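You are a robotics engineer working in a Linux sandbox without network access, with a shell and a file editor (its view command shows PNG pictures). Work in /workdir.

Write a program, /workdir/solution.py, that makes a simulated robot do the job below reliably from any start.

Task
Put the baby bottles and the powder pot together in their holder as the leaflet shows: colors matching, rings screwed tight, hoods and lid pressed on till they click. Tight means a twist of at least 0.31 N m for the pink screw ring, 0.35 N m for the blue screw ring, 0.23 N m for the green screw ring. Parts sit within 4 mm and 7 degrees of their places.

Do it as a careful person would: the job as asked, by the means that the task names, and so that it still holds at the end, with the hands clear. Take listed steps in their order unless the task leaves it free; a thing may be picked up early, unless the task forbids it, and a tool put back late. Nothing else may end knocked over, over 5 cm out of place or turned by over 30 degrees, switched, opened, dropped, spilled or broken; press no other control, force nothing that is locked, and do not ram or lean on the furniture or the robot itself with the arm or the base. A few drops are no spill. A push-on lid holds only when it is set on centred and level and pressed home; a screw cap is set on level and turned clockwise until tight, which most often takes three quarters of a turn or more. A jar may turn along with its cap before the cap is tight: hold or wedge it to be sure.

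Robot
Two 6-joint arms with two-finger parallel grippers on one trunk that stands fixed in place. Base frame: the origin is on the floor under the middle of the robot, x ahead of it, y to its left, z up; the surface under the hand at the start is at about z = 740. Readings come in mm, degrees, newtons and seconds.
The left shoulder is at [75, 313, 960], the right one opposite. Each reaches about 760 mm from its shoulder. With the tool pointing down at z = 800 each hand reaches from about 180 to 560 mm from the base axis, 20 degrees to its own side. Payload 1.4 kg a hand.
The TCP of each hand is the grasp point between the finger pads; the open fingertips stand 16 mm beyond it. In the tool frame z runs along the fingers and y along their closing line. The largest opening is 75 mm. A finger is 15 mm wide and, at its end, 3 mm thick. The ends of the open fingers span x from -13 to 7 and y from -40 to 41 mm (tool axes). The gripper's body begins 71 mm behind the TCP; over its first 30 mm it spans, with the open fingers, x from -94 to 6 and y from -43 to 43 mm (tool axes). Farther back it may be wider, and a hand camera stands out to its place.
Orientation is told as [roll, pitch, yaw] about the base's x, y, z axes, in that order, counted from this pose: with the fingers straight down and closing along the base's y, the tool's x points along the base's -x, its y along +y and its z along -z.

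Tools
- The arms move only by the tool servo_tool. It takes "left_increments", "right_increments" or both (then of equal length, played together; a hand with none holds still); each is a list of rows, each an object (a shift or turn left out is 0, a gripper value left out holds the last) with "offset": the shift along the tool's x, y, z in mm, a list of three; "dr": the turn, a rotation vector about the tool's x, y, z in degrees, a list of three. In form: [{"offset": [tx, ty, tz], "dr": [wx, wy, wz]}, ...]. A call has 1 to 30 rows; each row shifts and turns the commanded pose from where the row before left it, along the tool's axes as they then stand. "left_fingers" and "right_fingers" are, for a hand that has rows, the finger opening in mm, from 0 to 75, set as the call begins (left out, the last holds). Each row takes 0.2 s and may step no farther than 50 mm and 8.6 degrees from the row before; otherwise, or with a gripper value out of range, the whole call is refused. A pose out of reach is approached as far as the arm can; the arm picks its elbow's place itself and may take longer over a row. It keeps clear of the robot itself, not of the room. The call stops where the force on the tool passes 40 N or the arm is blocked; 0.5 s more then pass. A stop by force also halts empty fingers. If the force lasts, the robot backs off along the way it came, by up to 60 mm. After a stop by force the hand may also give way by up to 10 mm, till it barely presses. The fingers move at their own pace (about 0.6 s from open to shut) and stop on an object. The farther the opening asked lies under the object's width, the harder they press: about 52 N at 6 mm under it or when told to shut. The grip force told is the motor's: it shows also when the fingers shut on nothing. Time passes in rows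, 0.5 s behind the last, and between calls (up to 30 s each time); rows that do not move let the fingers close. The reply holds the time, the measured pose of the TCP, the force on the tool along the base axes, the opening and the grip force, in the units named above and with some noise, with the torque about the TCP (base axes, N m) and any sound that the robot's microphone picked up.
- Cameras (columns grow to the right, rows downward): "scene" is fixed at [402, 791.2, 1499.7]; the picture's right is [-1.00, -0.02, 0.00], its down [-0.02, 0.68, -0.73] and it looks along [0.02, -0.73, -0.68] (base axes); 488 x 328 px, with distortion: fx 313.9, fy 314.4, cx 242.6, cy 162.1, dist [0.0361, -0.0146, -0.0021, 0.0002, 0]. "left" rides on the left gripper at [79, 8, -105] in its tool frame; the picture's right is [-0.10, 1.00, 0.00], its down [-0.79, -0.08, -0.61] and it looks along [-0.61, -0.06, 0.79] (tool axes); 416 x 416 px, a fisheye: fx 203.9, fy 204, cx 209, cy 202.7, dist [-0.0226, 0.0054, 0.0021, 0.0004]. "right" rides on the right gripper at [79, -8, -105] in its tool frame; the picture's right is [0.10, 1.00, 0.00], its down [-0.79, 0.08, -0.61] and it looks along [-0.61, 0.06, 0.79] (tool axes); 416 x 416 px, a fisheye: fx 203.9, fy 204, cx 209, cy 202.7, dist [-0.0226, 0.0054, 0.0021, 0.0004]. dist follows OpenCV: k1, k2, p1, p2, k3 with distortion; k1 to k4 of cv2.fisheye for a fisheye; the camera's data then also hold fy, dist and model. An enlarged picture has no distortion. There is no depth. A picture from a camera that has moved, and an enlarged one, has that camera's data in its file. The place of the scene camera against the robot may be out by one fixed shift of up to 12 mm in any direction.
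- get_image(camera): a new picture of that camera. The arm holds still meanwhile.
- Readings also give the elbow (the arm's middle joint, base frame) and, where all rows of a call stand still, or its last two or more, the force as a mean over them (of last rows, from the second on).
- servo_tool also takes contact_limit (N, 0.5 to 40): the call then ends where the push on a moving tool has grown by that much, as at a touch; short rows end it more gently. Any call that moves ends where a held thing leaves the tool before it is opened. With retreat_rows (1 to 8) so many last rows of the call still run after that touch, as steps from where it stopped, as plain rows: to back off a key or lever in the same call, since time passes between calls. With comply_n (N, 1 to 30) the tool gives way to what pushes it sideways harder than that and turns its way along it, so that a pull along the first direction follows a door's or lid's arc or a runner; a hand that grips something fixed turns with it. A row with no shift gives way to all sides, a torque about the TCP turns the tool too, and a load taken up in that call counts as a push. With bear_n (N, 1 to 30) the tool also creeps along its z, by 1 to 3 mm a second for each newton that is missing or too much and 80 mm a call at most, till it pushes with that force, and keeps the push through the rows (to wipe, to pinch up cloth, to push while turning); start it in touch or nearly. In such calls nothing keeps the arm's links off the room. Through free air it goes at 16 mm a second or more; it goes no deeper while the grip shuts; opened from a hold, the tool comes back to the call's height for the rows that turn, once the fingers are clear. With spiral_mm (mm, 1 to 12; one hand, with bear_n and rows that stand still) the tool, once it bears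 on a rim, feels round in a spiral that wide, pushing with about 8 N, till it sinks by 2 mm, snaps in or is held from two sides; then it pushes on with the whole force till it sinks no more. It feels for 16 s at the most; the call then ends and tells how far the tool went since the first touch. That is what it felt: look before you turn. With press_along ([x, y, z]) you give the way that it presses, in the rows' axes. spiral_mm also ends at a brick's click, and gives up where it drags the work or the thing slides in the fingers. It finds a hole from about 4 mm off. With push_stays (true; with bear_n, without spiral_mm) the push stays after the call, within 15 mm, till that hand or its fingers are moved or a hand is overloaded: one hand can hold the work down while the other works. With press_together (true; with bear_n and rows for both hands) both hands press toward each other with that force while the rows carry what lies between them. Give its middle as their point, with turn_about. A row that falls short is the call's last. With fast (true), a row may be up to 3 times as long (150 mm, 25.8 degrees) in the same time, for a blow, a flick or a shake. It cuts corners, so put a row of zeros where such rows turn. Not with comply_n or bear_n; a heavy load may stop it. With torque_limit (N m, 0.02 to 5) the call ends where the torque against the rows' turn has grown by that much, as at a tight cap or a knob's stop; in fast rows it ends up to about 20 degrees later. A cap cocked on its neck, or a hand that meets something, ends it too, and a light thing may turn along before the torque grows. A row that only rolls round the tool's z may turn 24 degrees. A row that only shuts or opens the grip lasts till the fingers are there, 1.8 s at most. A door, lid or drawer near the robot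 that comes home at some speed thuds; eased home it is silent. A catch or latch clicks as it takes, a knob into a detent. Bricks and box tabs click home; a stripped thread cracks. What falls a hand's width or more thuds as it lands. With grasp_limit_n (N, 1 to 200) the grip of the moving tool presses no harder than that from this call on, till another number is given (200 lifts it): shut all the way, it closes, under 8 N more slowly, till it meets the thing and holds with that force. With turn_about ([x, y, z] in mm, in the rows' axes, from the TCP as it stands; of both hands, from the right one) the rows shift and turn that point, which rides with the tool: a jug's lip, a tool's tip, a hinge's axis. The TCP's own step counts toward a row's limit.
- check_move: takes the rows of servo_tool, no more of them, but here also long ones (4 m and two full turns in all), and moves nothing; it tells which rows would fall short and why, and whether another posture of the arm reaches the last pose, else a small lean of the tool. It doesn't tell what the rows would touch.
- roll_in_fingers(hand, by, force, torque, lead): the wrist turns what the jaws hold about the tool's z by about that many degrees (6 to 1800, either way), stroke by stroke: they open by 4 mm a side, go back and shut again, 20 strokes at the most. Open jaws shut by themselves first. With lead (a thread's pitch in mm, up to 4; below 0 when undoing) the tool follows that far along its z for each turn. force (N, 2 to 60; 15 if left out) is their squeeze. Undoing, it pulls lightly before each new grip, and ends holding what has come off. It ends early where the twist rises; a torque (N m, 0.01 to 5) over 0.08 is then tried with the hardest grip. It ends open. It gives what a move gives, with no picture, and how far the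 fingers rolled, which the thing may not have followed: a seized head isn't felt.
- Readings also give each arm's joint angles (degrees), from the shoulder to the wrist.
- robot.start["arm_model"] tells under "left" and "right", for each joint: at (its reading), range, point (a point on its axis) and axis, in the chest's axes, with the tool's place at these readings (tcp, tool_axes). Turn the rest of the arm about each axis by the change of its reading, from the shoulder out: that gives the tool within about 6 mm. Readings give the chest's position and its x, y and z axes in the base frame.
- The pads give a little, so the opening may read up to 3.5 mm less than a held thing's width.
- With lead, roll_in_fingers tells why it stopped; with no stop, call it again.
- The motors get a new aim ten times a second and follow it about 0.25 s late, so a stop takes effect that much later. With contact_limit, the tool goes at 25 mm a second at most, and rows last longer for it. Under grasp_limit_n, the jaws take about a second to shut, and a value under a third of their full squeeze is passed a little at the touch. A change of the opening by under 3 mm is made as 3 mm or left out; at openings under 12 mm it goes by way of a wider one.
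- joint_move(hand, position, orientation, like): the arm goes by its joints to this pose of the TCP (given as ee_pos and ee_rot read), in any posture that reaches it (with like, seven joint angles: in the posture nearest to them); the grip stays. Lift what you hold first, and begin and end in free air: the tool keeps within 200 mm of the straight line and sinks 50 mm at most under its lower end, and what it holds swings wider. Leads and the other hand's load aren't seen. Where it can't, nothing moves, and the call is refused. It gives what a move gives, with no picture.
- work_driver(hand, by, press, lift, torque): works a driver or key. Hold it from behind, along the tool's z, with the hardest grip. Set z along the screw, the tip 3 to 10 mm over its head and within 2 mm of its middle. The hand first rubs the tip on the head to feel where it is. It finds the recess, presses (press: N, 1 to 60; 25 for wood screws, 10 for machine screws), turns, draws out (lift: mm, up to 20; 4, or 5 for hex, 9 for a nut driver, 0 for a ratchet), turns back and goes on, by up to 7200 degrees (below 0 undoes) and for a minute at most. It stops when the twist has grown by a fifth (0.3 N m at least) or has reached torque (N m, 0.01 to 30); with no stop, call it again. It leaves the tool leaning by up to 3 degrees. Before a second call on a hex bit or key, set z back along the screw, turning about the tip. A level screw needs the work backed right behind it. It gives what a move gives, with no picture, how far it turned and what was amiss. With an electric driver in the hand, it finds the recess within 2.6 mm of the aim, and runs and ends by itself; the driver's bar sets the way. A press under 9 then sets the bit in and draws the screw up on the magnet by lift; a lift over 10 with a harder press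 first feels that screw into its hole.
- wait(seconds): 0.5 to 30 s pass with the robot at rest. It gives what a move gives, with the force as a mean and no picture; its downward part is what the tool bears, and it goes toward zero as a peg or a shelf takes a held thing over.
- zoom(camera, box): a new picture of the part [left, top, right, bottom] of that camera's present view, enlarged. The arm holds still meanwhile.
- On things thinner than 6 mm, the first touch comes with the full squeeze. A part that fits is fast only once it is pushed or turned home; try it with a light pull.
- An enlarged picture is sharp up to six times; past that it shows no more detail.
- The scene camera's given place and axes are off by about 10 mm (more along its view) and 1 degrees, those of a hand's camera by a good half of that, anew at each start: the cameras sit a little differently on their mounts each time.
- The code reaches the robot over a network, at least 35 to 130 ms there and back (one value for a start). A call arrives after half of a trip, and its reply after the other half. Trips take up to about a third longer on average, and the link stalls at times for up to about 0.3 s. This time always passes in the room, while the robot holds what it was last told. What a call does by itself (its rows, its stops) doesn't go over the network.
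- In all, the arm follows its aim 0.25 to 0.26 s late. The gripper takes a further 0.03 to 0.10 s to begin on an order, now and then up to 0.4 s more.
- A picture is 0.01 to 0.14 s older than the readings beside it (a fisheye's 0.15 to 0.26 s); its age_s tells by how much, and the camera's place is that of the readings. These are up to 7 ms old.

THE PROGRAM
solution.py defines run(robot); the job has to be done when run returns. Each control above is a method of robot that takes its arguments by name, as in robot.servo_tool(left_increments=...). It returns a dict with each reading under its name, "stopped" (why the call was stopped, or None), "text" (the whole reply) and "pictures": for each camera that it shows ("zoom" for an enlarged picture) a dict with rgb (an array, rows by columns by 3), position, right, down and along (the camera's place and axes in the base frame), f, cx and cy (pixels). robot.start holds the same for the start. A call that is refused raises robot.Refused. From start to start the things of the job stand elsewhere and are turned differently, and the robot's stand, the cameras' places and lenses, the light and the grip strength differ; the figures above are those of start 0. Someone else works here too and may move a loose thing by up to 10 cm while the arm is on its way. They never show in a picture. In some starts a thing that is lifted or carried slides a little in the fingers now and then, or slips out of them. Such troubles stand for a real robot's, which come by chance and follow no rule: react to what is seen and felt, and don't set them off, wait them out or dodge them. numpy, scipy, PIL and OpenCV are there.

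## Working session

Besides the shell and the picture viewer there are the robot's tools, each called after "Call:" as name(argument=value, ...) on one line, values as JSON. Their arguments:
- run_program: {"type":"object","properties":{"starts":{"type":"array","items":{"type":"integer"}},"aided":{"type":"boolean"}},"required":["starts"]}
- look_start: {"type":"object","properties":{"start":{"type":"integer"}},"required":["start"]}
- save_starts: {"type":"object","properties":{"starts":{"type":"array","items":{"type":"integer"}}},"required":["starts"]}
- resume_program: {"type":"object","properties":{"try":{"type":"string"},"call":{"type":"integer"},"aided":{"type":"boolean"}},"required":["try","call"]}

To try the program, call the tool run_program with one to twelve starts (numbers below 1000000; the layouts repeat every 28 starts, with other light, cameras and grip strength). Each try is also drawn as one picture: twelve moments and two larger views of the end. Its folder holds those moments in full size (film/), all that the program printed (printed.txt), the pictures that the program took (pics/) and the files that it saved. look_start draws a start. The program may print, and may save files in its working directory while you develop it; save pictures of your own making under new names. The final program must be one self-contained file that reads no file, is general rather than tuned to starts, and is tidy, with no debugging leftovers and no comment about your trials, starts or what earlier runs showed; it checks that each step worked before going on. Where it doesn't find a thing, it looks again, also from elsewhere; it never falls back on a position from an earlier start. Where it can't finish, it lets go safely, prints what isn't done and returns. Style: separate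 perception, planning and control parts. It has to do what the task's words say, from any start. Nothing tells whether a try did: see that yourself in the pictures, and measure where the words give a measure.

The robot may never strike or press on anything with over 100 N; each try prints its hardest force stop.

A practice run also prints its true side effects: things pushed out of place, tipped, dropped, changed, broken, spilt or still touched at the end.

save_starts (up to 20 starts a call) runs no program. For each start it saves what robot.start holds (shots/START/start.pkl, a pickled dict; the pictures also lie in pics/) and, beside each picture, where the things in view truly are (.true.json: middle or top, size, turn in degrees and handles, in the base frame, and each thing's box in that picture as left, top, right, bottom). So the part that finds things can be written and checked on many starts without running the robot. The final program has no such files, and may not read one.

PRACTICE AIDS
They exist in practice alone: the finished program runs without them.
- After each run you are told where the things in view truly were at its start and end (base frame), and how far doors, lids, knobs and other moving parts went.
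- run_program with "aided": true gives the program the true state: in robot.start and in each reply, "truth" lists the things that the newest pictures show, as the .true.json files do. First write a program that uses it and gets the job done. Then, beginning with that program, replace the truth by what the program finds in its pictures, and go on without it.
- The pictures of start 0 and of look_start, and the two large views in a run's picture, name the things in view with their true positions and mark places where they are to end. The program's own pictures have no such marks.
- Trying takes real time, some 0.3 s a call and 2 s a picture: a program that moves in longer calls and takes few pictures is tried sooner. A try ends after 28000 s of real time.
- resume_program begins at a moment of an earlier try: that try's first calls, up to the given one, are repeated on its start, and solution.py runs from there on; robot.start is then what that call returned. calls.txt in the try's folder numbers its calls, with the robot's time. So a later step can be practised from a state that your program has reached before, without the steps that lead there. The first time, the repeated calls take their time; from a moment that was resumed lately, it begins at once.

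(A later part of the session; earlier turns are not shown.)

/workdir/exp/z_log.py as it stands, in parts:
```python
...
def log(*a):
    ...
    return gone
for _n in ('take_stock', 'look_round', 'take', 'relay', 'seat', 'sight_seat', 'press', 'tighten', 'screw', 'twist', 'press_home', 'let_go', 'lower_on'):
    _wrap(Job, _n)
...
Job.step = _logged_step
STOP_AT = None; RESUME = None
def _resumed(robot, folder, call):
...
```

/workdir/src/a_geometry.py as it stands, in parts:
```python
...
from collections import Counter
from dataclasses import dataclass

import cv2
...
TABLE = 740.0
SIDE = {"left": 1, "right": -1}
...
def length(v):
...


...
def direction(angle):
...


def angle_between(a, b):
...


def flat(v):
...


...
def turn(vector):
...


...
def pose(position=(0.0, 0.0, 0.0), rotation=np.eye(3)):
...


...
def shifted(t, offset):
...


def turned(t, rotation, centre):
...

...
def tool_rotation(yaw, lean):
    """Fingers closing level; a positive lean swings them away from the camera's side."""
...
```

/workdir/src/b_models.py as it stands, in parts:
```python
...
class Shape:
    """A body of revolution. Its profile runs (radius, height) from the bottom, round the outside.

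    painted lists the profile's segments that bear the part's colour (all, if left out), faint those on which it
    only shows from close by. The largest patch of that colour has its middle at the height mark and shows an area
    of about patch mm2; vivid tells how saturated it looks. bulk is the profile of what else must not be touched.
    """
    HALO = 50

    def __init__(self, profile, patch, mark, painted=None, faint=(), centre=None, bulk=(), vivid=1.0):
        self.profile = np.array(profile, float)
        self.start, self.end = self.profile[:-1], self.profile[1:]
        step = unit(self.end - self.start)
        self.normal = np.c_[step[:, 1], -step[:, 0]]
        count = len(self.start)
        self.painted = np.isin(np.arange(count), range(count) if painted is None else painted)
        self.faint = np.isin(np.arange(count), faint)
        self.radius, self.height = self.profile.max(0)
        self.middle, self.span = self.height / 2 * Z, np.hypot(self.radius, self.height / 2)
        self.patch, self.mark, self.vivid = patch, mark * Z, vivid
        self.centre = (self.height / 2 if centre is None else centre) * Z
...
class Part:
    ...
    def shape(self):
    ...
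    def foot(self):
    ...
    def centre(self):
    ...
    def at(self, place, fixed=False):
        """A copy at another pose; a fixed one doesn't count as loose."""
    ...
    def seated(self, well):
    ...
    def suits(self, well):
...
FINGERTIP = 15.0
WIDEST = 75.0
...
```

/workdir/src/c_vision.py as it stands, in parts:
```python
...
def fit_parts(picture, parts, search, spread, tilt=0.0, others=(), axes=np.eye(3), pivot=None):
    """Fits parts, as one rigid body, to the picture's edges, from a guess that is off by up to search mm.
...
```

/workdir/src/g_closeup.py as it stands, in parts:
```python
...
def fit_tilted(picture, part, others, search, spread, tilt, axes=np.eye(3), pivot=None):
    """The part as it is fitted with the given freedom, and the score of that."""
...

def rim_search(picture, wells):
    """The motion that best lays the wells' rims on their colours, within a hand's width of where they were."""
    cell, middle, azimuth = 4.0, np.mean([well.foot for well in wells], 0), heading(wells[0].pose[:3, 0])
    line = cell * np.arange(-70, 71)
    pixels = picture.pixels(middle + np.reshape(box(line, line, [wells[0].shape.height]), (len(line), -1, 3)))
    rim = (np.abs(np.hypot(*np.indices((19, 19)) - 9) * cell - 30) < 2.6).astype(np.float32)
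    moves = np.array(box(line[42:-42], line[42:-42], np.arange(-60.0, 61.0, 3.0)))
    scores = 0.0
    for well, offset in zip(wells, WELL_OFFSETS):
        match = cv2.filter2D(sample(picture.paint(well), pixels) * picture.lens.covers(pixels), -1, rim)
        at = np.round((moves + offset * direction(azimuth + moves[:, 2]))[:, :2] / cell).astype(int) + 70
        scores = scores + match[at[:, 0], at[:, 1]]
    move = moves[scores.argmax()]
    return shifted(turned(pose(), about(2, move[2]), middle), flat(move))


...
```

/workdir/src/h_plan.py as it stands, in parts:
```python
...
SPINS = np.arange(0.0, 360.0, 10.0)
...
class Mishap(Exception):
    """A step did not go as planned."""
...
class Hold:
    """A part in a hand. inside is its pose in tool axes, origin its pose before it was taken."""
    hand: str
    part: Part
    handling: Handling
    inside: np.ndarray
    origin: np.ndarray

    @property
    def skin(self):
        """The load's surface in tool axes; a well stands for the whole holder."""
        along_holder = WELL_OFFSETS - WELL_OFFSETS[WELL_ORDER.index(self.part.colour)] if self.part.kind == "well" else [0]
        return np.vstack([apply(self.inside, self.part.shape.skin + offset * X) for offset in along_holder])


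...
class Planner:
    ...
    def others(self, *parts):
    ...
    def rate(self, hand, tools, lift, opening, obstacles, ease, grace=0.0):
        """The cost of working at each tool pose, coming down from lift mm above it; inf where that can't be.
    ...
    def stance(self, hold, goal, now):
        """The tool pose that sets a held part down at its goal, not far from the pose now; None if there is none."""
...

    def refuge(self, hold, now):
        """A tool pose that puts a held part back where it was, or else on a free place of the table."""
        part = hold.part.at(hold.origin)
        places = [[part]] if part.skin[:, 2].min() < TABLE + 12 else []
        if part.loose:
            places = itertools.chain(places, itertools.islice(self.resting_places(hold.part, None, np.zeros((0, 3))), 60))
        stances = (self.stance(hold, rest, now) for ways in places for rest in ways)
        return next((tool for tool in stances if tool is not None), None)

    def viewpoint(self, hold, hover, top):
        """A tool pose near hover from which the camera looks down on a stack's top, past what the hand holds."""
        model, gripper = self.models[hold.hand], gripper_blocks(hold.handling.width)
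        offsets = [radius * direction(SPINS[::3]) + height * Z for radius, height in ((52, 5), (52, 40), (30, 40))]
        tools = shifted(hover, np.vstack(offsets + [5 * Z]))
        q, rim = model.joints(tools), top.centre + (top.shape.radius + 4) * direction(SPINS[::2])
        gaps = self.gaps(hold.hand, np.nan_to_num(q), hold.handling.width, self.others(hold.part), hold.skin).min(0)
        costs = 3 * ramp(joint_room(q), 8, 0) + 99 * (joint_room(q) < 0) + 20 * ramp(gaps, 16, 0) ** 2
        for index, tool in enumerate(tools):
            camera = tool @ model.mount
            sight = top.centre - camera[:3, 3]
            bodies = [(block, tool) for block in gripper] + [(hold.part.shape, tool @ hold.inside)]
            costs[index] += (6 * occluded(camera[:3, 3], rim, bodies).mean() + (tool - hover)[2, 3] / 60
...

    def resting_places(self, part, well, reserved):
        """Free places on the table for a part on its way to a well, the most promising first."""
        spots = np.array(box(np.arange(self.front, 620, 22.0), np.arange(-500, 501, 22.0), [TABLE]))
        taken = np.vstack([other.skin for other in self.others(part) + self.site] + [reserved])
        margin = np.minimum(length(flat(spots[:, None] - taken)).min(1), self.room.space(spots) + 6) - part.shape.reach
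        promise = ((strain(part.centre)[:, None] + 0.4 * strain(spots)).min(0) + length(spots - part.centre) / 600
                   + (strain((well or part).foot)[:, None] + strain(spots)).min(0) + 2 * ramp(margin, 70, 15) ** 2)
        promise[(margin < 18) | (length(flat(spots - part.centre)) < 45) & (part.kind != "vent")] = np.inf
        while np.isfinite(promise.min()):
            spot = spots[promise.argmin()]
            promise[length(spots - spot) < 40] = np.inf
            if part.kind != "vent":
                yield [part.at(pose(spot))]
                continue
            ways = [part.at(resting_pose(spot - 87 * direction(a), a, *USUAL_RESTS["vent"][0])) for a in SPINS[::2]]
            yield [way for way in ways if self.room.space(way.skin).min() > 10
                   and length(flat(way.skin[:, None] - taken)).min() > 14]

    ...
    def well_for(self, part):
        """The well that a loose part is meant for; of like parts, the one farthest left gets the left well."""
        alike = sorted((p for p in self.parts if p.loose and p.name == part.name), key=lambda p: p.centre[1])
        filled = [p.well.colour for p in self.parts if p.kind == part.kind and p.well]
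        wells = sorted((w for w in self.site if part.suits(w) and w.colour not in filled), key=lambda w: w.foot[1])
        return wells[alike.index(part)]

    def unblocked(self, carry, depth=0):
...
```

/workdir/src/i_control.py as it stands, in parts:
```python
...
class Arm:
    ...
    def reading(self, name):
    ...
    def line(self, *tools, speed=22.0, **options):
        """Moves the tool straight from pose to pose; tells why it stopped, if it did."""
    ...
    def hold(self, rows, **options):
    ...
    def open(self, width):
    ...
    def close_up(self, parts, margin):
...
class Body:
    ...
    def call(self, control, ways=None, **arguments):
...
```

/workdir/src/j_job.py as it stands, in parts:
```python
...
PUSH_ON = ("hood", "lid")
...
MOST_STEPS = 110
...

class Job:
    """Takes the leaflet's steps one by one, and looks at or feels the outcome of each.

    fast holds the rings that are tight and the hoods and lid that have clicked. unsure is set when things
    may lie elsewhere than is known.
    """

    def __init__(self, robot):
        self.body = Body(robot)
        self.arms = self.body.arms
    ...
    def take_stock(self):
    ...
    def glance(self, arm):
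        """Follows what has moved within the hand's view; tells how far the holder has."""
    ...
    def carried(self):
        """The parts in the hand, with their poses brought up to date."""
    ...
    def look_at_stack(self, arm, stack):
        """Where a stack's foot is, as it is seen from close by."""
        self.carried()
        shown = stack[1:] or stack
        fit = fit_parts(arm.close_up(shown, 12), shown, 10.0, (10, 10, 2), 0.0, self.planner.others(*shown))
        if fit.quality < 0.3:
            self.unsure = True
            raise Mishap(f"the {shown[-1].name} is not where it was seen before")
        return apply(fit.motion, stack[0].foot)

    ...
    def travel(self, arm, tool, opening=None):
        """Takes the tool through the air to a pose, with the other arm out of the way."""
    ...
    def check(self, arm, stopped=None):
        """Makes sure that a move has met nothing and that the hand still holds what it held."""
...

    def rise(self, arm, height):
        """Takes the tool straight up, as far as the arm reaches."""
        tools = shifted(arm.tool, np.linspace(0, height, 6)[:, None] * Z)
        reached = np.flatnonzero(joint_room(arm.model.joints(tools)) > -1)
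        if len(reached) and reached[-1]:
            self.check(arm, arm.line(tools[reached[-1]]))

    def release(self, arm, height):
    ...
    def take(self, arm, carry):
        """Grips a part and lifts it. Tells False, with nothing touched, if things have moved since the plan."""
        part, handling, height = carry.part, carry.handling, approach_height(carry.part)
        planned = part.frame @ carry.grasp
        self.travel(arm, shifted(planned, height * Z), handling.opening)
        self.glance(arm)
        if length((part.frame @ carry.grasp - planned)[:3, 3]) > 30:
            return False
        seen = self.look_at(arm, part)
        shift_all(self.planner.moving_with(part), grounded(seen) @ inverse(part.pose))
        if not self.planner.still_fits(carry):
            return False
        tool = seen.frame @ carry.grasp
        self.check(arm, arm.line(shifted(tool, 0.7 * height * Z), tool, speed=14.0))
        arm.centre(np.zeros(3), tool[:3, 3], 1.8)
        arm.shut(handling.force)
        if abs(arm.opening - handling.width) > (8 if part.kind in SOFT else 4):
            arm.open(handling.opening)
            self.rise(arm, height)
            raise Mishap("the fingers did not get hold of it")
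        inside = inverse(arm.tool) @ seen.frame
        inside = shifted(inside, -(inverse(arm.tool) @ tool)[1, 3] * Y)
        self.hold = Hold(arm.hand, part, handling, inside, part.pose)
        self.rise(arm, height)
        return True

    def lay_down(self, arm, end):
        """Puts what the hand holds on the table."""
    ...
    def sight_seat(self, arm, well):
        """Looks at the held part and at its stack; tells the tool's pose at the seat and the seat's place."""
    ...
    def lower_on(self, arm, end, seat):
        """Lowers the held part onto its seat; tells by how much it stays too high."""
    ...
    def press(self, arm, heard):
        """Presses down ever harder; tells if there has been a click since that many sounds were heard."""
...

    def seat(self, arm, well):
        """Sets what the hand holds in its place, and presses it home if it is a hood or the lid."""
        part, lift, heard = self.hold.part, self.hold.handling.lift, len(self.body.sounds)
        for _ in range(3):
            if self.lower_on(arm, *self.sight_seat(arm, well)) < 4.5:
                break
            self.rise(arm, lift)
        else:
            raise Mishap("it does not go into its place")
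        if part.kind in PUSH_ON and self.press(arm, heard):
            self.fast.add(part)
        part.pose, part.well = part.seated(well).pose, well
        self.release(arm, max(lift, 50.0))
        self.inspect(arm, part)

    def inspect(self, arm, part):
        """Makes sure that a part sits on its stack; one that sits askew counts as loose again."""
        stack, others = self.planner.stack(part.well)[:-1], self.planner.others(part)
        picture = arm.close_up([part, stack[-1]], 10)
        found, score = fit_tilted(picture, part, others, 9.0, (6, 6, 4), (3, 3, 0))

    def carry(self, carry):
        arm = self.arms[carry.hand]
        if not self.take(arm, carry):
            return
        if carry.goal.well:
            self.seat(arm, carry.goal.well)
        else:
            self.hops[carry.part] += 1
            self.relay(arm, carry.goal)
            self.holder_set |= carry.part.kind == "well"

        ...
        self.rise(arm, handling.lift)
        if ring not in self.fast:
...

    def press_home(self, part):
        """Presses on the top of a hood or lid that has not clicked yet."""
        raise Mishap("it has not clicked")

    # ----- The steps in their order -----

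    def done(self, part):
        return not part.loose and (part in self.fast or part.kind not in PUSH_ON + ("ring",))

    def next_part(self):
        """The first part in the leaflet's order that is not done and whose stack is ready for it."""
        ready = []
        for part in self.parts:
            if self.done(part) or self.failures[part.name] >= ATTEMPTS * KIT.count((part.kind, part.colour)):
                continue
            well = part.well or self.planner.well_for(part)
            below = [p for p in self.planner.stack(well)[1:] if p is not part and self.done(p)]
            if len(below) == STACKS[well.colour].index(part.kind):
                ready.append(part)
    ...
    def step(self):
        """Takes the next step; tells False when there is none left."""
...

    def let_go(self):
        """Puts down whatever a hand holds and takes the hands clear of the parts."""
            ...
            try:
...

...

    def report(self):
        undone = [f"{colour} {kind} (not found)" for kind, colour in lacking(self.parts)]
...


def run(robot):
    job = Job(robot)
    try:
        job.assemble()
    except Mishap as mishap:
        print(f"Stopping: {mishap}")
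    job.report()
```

```bash
cd /workdir; python3 - <<'E'
p='src/b_models.py'; s=open(p).read()
s=s.replace('''    HALO = 50

    def __init__(self, profile, patch, mark, painted=None, faint=(), centre=None, bulk=(), vivid=1.0):
        self.profile = np.array(profile, float)
''','''    HALO = 50
    SWELL = 1.012   # colours bleed, so that a part looks a little wider than it is

    def __init__(self, profile, patch, mark, painted=None, faint=(), centre=None, bulk=(), vivid=1.0):
        self.profile = np.array(profile, float) * [self.SWELL, 1.0]
''')
open(p,'w').write(s)

p='src/g_closeup.py'; s=open(p).read()
s=s.replace('''def rim_search(''','''def fit_seated(picture, part, others):
    """The part as it sits on its stack, maybe askew, and the score of that."""
    best = fit_tilted(picture, part, others, 9.0, (6, 6, 4), (3, 3, 0))
    for angle in range(0, 360, 60):
        if best[1] < 0.55:
            guess = part.at(shifted(turned(part.pose, turn(22 * direction(angle)), part.foot), 6 * Z))
            found, score = fit_tilted(picture, guess, others, 14.0, (10, 10, 5), (9, 9, 0))
            best = max(best, (found, score - 0.08), key=lambda option: option[1])
    return best


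def rim_search(''')
open(p,'w').write(s)

p='src/h_plan.py'; s=open(p).read()
s=s.replace('''        """The well that a loose part is meant for; of like parts, the one farthest left gets the left well."""
        alike = sorted((p for p in self.parts if p.loose and p.name == part.name), key=lambda p: p.centre[1])
        filled = [p.well.colour for p in self.parts if p.kind == part.kind and p.well]
        wells = sorted((w for w in self.site if part.suits(w) and w.colour not in filled), key=lambda w: w.foot[1])
        return wells[alike.index(part)]
''','''        """The well that a loose part is meant for: the one it is over, or else by its rank from right to left."""
        alike = sorted((p for p in self.parts if p.loose and p.name == part.name), key=lambda p: p.centre[1])
        filled = [p.well.colour for p in self.parts if p.kind == part.kind and p.well]
        wells = sorted((w for w in self.site if part.suits(w) and w.colour not in filled), key=lambda w: w.foot[1])
        under = [w for w in wells if length(flat(w.foot - part.centre)) < 22 and part.centre[2] > TABLE + 70]
        return (under + [wells[alike.index(part)]])[0]
''')
s=s.replace('''    def refuge(self, hold, now):
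        """A tool pose that puts a held part back where it was, or else on a free place of the table."""
        part = hold.part.at(hold.origin)
        places = [[part]] if part.skin[:, 2].min() < TABLE + 12 else []
        if part.loose:
            places = itertools.chain(places, itertools.islice(self.resting_places(hold.part, None, np.zeros((0, 3))), 60))
        stances = (self.stance(hold, rest, now) for ways in places for rest in ways)
        return next((tool for tool in stances if tool is not None), None)
''','''    def refuge(self, hold, now):
        """A tool pose that puts a held part back where it was, or else on a free place of the table."""
        part = hold.part.at(hold.origin)
        places = [[part]] if part.skin[:, 2].min() < TABLE + 12 else []
        if part.loose:
            places += itertools.islice(self.resting_places(hold.part), 60)
        stances = (self.stance(replace(hold, inside=inside), rest, now)
                   for inside in (hold.inside, hold.taken) for ways in places for rest in ways)
        return next((tool for tool in stances if tool is not None), None)

    def touch(self, part):
        """The hand and the tool pose with which shut fingertips best rest on a part's top."""
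        top = part.foot + part.shape.height * Z
        tools = pose(top, tool_rotation(SPINS, np.arange(0.0, 41.0, 5.0)[:, None])) @ pose(-FINGERTIP * Z)
        obstacles = [other for other in self.others(part) if other.well is not part.well]
        costs = {hand: self.rate(hand, tools, 30.0, 0.0, obstacles, 15) for hand in SIDE}
        hand = min(costs, key=lambda own: costs[own].min())
        if np.isinf(costs[hand].min()):
            raise Mishap("there is no room to press it")
        return hand, tools.reshape(-1, 4, 4)[costs[hand].argmin()]
''')
s=s.replace('''    def resting_places(self, part, well, reserved):''','''    def resting_places(self, part, well=None, reserved=np.zeros((0, 3))):''')
s=s.replace('''    """A part in a hand. inside is its pose in tool axes, origin its pose before it was taken."""
    hand: str
    part: Part
    handling: Handling
    inside: np.ndarray
    origin: np.ndarray
''','''    """A part in a hand. inside is its pose in tool axes now, taken the same at first, origin its former pose."""
    hand: str
    part: Part
    handling: Handling
    inside: np.ndarray
    taken: np.ndarray
    origin: np.ndarray
''')
open(p,'w').write(s)
p='src/a_geometry.py'; s=open(p).read()
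s=s.replace("from dataclasses import dataclass\n","from dataclasses import dataclass, replace\n")
open(p,'w').write(s)

p='src/j_job.py'; s=open(p).read()
s=s.replace("Hold(arm.hand, part, handling, inside, part.pose)","Hold(arm.hand, part, handling, inside, inside, part.pose)")
a=s.index("    def seat(self, arm, well):"); b=s.index("    def carry(self, carry):")
s=s[:a]+'''    def seat(self, arm, well):
        """Sets what the hand holds in its place, and presses it home if it is a hood or the lid."""
        part, lift, heard = self.hold.part, self.hold.handling.lift, len(self.body.sounds)
        for _ in range(3):
            end, seat = self.sight_seat(arm, well)
            if self.lower_on(arm, end, seat) < 4.5:
                break
            self.rise(arm, lift)
        else:
            raise Mishap("it does not go into its place")
        if part.kind in PUSH_ON and self.press(arm, heard):
            self.fast.add(part)
        part.pose, part.well = part.seated(well).pose, well
        self.release(arm, max(lift, 50.0))
        self.inspect(arm, part, seat)

    def inspect(self, arm, part, seat):
        """Makes sure that a part sits on its seat; one that does not counts as loose again."""
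        expected = part.at(pose(seat))
        found, score = fit_seated(arm.close_up([expected], 16), expected, self.planner.others(part))
        miss = found.foot - seat
        if score > 0.35 and length(flat(miss)) < 6 and miss[2] < 5 and angle_between(found.axis, Z) < 8:
            return
        self.fast.discard(part)
        self.hops[part] += 1
        part.pose, part.well = shifted(found.pose, part.foot - seat), None
        self.unsure |= score < 0.35
        raise Mishap("it does not sit right")

'''+s[b:]
s=s.replace('''        if not self.take(arm, carry):
            return
        if carry.goal.well:''','''        if not self.take(arm, carry):
            self.failures[carry.part.name] += 0.4
        elif carry.goal.well:''')
a=s.index("    def press_home(self, part):"); b=s.index("    # ----- The steps in their order")
s=s[:a]+'''    def press_home(self, part):
        """Presses on the top of a hood or lid that has not clicked yet; if that fails, it is to be set on anew."""
        hand, tool = self.planner.touch(part)
        arm, heard = self.arms[hand], len(self.body.sounds)
        self.travel(arm, shifted(tool, 40 * Z), 0.0)
        if self.glance(arm) > 20:
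            return
        seat = self.look_at_stack(arm, [part.well, part])
        tool = shifted(self.planner.touch(part)[1], flat(seat - part.well.foot))
        self.check(arm, arm.line(shifted(tool, 6 * Z), speed=12.0))
        clicked = self.press(arm, heard)
        self.rise(arm, 40.0)
        if not clicked:
            part.well = None
            raise Mishap("it does not click")
        self.fast.add(part)

'''+s[b:]
a=s.index("    def let_go(self):"); b=s.index("    def report(self):")
s=s[:a]+'''    def put_away(self, arm):
        end = self.planner.refuge(self.hold, arm.tool)
        if end is None:
            raise Mishap("there is no room to put it down")
        self.travel(arm, shifted(end, 40 * Z))
        self.lay_down(arm, end)

    def put_down_here(self, arm):
        """Lowers what the hand holds till it touches something."""
        drop = min(part.skin[:, 2].min() for part in self.carried()) - TABLE
        self.rise(arm, -drop, contact_limit=8)
        self.unsure = True
        self.release(arm, 60.0)

    def withdraw(self, arm):
        self.hold = None
        if arm.tool[2, 3] < TABLE + 190:
            if arm.reading("grasp_force") > 2:
                arm.open(min(arm.opening + 14, WIDEST))
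            self.rise(arm, 55.0)

    def let_go(self):
        """Puts down whatever a hand holds and takes the hands clear of the parts."""
        for remedy in (self.put_away, self.put_away, self.put_down_here):
            if self.hold:
                attempt(remedy, self.arms[self.hold.hand])
        for arm in self.arms.values():
            attempt(self.withdraw, arm)

    def assemble(self):
        self.take_stock()
        for _ in range(MOST_STEPS):
            if not self.step():
                break
        for arm in self.arms.values():
            attempt(self.park, arm)

'''+s[b:]
s=s.replace('''class Job:
''','''def attempt(action, *arguments):
    try:
        action(*arguments)
    except Mishap as mishap:
        print(f"{action.__name__.replace('_', ' ')}: {mishap}")


class Job:
''')
s=s.replace('''    def rise(self, arm, height):
        """Takes the tool straight up, as far as the arm reaches."""''','''    def rise(self, arm, height, **options):
        """Takes the tool straight up or down, as far as the arm reaches."""''')
s=s.replace('''            self.check(arm, arm.line(tools[reached[-1]]))''','''            stopped = arm.line(tools[reached[-1]], **options)
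            self.check(arm, None if options else stopped)''')
s=s.replace('''        fit = fit_parts(arm.close_up(shown, 12), shown, 10.0, (10, 10, 2), 0.0, self.planner.others(*shown))
        if fit.quality < 0.3:''','''        picture, others = arm.close_up(shown, 12), self.planner.others(*shown)
        fit = fit_parts(picture, shown, 10.0, (10, 10, 2), 0.0, others)
        if fit.quality < 0.3:''')
s=s.replace('''    job = Job(robot)
    try:
        job.assemble()
    except Mishap as mishap:
        print(f"Stopping: {mishap}")
    job.report()''','''    job = Job(robot)
    attempt(job.assemble)
    job.report()''')
open(p,'w').write(s)

p='exp/z_log.py'; s=open(p).read()
s=s.replace("'let_go', 'lower_on')","'let_go', 'lower_on', 'inspect', 'put_away', 'put_down_here')")
open(p,'w').write(s)
E
cat > exp/zz.py <<'E'

def yaws(job, arm, tag, colour):
    F, M = arm.body.reply.get(arm.hand+'_mean force', arm.reading('ft_force')), arm.reading('ft_torque')
    T=job.body.call('get_image',camera='scene').get('truth')
    if not T: return
    d={t['name']:t for t in T}
    r,b,H=d.get(colour+' screw ring'),d.get(colour+' baby bottle'),d.get('bottle holder')
    s = 'TRUE %s' % tag
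    if r and b: s+=' ring %s tilt %s/%s rel %s' % (r['centre'],r['tilt'],b['tilt'],(b['yaw']-r['yaw'])%360)
    elif r: s+=' ring %s tilt %s yaw %s' % (r['centre'],r['tilt'],r['yaw'])
    if H: s+=' holder %s yaw %s tilt %s' % (H['centre'],H['yaw'],H['tilt'])
    log(s)
_tw = Job.twist
def _twist(self, arm, ring, *a):
    yaws(self, arm, 'before', ring.colour); r = _tw(self, arm, ring, *a); yaws(self, arm, 'after', ring.colour); return r
if AIDED: Job.twist = _twist
E
sed -i 's/^STOP_AT = None; RESUME = None/STOP_AT = None; RESUME = None; AIDED = True/' exp/z_log.py; dev/build.sh exp/z_log.py exp/zz.py
```

```text
2569 solution.py
```

Call:
run_program(starts=[20], aided=true)

```text
start 20: the program ran to its end; ended at 1247 s after 646 calls; force stops 0; side effects: none; picture: runs/030_start20/film.png
truly, at the start (base frame, mm): bottle holder middle [393.0, -203.0, 757.0], turned -89.0 degrees; pink baby bottle middle [376.0, 174.0, 796.0], turned -142.0 degrees; vent tube middle [565.0, -282.0, 752.0], turned -114.0 degrees; rubber teat middle [244.0, -109.0, 758.0], turned 109.0 degrees; blue baby bottle middle [345.0, 16.0, 796.0], turned -98.0 degrees; vent tube middle [441.0, -524.0, 756.0], turned -123.0 degrees; rubber teat middle [389.0, -434.0, 758.0], turned 12.0 degrees; green baby bottle middle [290.0, 112.0, 796.0], turned -101.0 degrees; vent tube middle [564.0, -497.0, 752.0], turned -172.0 degrees; rubber teat middle [321.0, -574.0, 758.0], turned -122.0 degrees; milk powder pot middle [515.0, -174.0, 770.0], turned 19.0 degrees; pink screw ring middle [595.0, -593.0, 751.0], turned 151.0 degrees; pink bottle hood middle [523.0, 172.0, 762.0], turned -131.0 degrees; blue screw ring middle [308.0, -444.0, 751.0], turned 37.0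 degrees; blue bottle hood middle [266.0, 12.0, 762.0], turned -115.0 degrees; green screw ring middle [272.0, -333.0, 751.0], turned 86.0 degrees
truly, at the end (base frame, mm): bottle holder middle [393.0, -203.0, 757.0], turned -89.0 degrees; pink baby bottle middle [390.0, -84.0, 804.0], turned -148.0 degrees; vent tube middle [565.0, -282.0, 752.0], turned -114.0 degrees; rubber teat middle [244.0, -109.0, 758.0], turned 109.0 degrees; blue baby bottle middle [391.0, -164.0, 804.0], turned -116.0 degrees; rubber teat middle [389.0, -434.0, 758.0], turned 12.0 degrees; green baby bottle middle [395.0, -243.0, 804.0], turned 143.0 degrees; vent tube middle [564.0, -497.0, 752.0], turned -172.0 degrees; milk powder pot middle [396.0, -323.0, 778.0], turned 19.0 degrees; pink screw ring middle [595.0, -593.0, 751.0], turned 151.0 degrees; pink bottle hood middle [523.0, 172.0, 762.0], turned -131.0 degrees; blue screw ring middle [308.0, -444.0, 751.0], turned 37.0 degrees; blue bottle hood middle [266.0, 12.0, 762.0], turned -115.0 degrees; green screw ring middle [395.0, -243.0, 860.0], turned 89.0 degrees; green bottle hood middle [395.0, -243.0, 885.0], turned 12.0 degrees; pot lid middle [396.0, -323.0, 807.0], turned 59.0 degrees
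truly, parts that move: cocoa spray button slides from 0 (shut) to 4 (open) mm: -0 at the start, -0 to -0 on the way, -0 at the end
pink bottle: it does not sit right
pink bottle: it does not sit right
pink bottle: it does not sit right
pink bottle: it does not sit right
pink bottle: it does not sit right
green bottle: it does not sit right
green bottle: it does not sit right
green bottle: it does not sit right
blue bottle: it does not go into its place
blue bottle: it does not sit right
blue bottle: it does not sit right
blue bottle: it does not sit right
blue bottle: it does not sit right
amber teat: the right arm was stopped
Not done: pink hood, blue ring, teal vent, pink ring, teal vent, amber teat, amber teat, blue hood, pink bottle, blue bottle
time 1247 calls 646 cpu 89
```

```bash
cd /workdir; grep -n -B3 -A3 "MISHAP" runs/030_start20/log.txt | cut -c1-250 | head -60
```

```text
46- 147.3 #82    inspect L pink bottle@[387.7 -85.  828. ]/0 [388.8 -84.8 746.6]
47- 147.3 #83      ~ fit_parts pic33 ['bottle'] Fit q0.76 s0.91 d[-0.3  0.3  6. ]
48- 147.3 #83      ~ fit_tilted pic33 pink bottle@[388.6 -84.5 832.6]/0 d[-0.3  0.3  6. ] score 0.76 [pink baby bottle [391.0, -84.0, 804.0] yaw -145.0 tilt 0 z[748.0, 860.0]]
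49: 147.3 #83      MISHAP it does not sit right
50: 147.3 #83    MISHAP it does not sit right
51- 147.3 #83  let_go
52- 149.0 #84  === step, cpu 44
53- 149.0 #84  take R Carry(right pink bottle@[387.5 -84.7 834. ]/0 lean 0 -> seat [388. -85. 828.] lean 0 cost 0.0)
--
73- 196.8 #106    inspect R pink bottle@[385.7 -86.3 828. ]/0 [385.8 -85.3 746.2]
74- 196.8 #107      ~ fit_parts pic39 ['bottle'] Fit q0.70 s0.94 d[-0.6 -0.4  6.2]
75- 196.8 #107      ~ fit_tilted pic39 pink bottle@[385.2 -85.8 832.4]/1 d[-0.6 -0.4  6.2] score 0.65 [pink baby bottle [390.0, -84.0, 804.0] yaw -147.0 tilt 0 z[748.0, 860.0]]
76: 196.8 #107      MISHAP it does not sit right
77: 196.8 #107    MISHAP it does not sit right
78- 196.8 #107  let_go
79- 198.5 #108  === step, cpu 46
80- 198.5 #108  take R Carry(right pink bottle@[385.2 -86.8 834.2]/1 lean 0 -> seat [386. -86. 828.] lean 0 cost 0.0)
--
100- 237.9 #128    inspect R pink bottle@[386.5 -86.4 828. ]/0 [385.1 -84.  746.1]
101- 237.9 #129      ~ fit_parts pic45 ['bottle'] Fit q0.68 s0.94 d[ 1.  -1.1  5.6]
102- 237.9 #129      ~ fit_tilted pic45 pink bottle@[386.1 -85.1 831.7]/0 d[ 1.  -1.1  5.6] score 0.62 [pink baby bottle [391.0, -83.0, 804.0] yaw -148.0 tilt 0 z[748.0, 860.0]]
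103: 237.9 #129      MISHAP it does not sit right
104: 237.9 #129    MISHAP it does not sit right
105- 237.9 #129  let_go
106- 239.6 #130  === step, cpu 48
107- 239.6 #130  take R Carry(right pink bottle@[387.5 -87.5 833.6]/0 lean 0 -> seat [386. -86. 828.] lean 0 cost 0.0)
--
127- 276.8 #148    inspect R pink bottle@[386.4 -86.5 828. ]/0 [385.2 -84.5 746. ]
128- 276.8 #149      ~ fit_parts pic51 ['bottle'] Fit q0.76 s0.92 d[ 0.7 -1.7  6.3]
129- 276.8 #149      ~ fit_tilted pic51 pink bottle@[385.9 -86.1 832.3]/0 d[ 0.7 -1.7  6.3] score 0.66 [pink baby bottle [391.0, -84.0, 804.0] yaw -147.0 tilt 0 z[748.0, 860.0]]
130: 276.8 #149      MISHAP it does not sit right
131: 276.8 #149    MISHAP it does not sit right
132- 276.8 #149  let_go
133- 278.5 #150  === step, cpu 50
134- 278.5 #150  take R Carry(right pink bottle@[387.1 -88.1 834.3]/0 lean 0 -> seat [386. -86. 828.] lean 0 cost 0.0)
--
154- 320.9 #172    inspect R pink bottle@[386.2 -86.1 828. ]/0 [384.8 -84.1 746.2]
155- 320.9 #173      ~ fit_parts pic57 ['bottle'] Fit q0.75 s0.86 d[-0.2 -1.1  5.6]
156- 320.9 #173      ~ fit_tilted pic57 pink bottle@[384.6 -85.2 831.8]/0 d[-0.2 -1.1  5.6] score 0.62 [pink baby bottle [390.0, -84.0, 804.0] yaw -148.0 tilt 0 z[748.0, 860.0]]
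157: 320.9 #173      MISHAP it does not sit right
158: 320.9 #173    MISHAP it does not sit right
159- 320.9 #173  let_go
160- 322.6 #174  === step, cpu 51
161- 322.6 #174  take R Carry(right green bottle@[287.6 111.5 820. ]/0 lean 5 -> seat [ 388. -246.  828.] lean 5 cost 0.1)
--
181- 367.1 #194    inspect R green bottle@[ 388.6 -244.8  828. ]/0 [ 388.4 -243.9  745.7]
182- 367.1 #195      ~ fit_parts pic63 ['bottle'] Fit q0.77 s0.94 d[ 0.9 -0.4  5.7]
183- 367.1 #195      ~ fit_tilted pic63 green bottle@[ 389.3 -244.3  831.4]/0 d[ 0.9 -0.4  5.7] score 0.75 [green baby bottle [394.0, -243.0, 804.0] yaw -102.0 tilt 0 z[748.0, 860.0]]
184: 367.1 #195      MISHAP it does not sit right
185: 367.1 #195    MISHAP it does not sit right
186- 367.1 #195  let_go
187- 368.8 #196  === step, cpu 53
188- 368.8 #196  take R Carry(right green bottle@[ 389.6 -245.2  833.7]/0 lean 0 -> seat [ 389. -245.  828.] lean 0 cost 0.0)
--
208- 413.2 #218    inspect R green bottle@[ 388.2 -244.5  828. ]/0 [ 388.4 -244.9  745.8]
209- 413.2 #219      ~ fit_parts pic69 ['bottle'] Fit q0.62 s0.92 d[-1.2 -0.2  5.7]
210- 413.2 #219      ~ fit_tilted pic69 green bottle@[ 387.2 -245.1  831.5]/1 d[-1.2 -0.2  5.7] score 0.67 [green baby bottle [393.0, -244.0, 804.0] yaw -100.0 tilt 0 z[748.0, 860.0]]
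211: 413.2 #219      MISHAP it does not sit right
212: 413.2 #219    MISHAP it does not sit right
213- 413.2 #219  let_go
```

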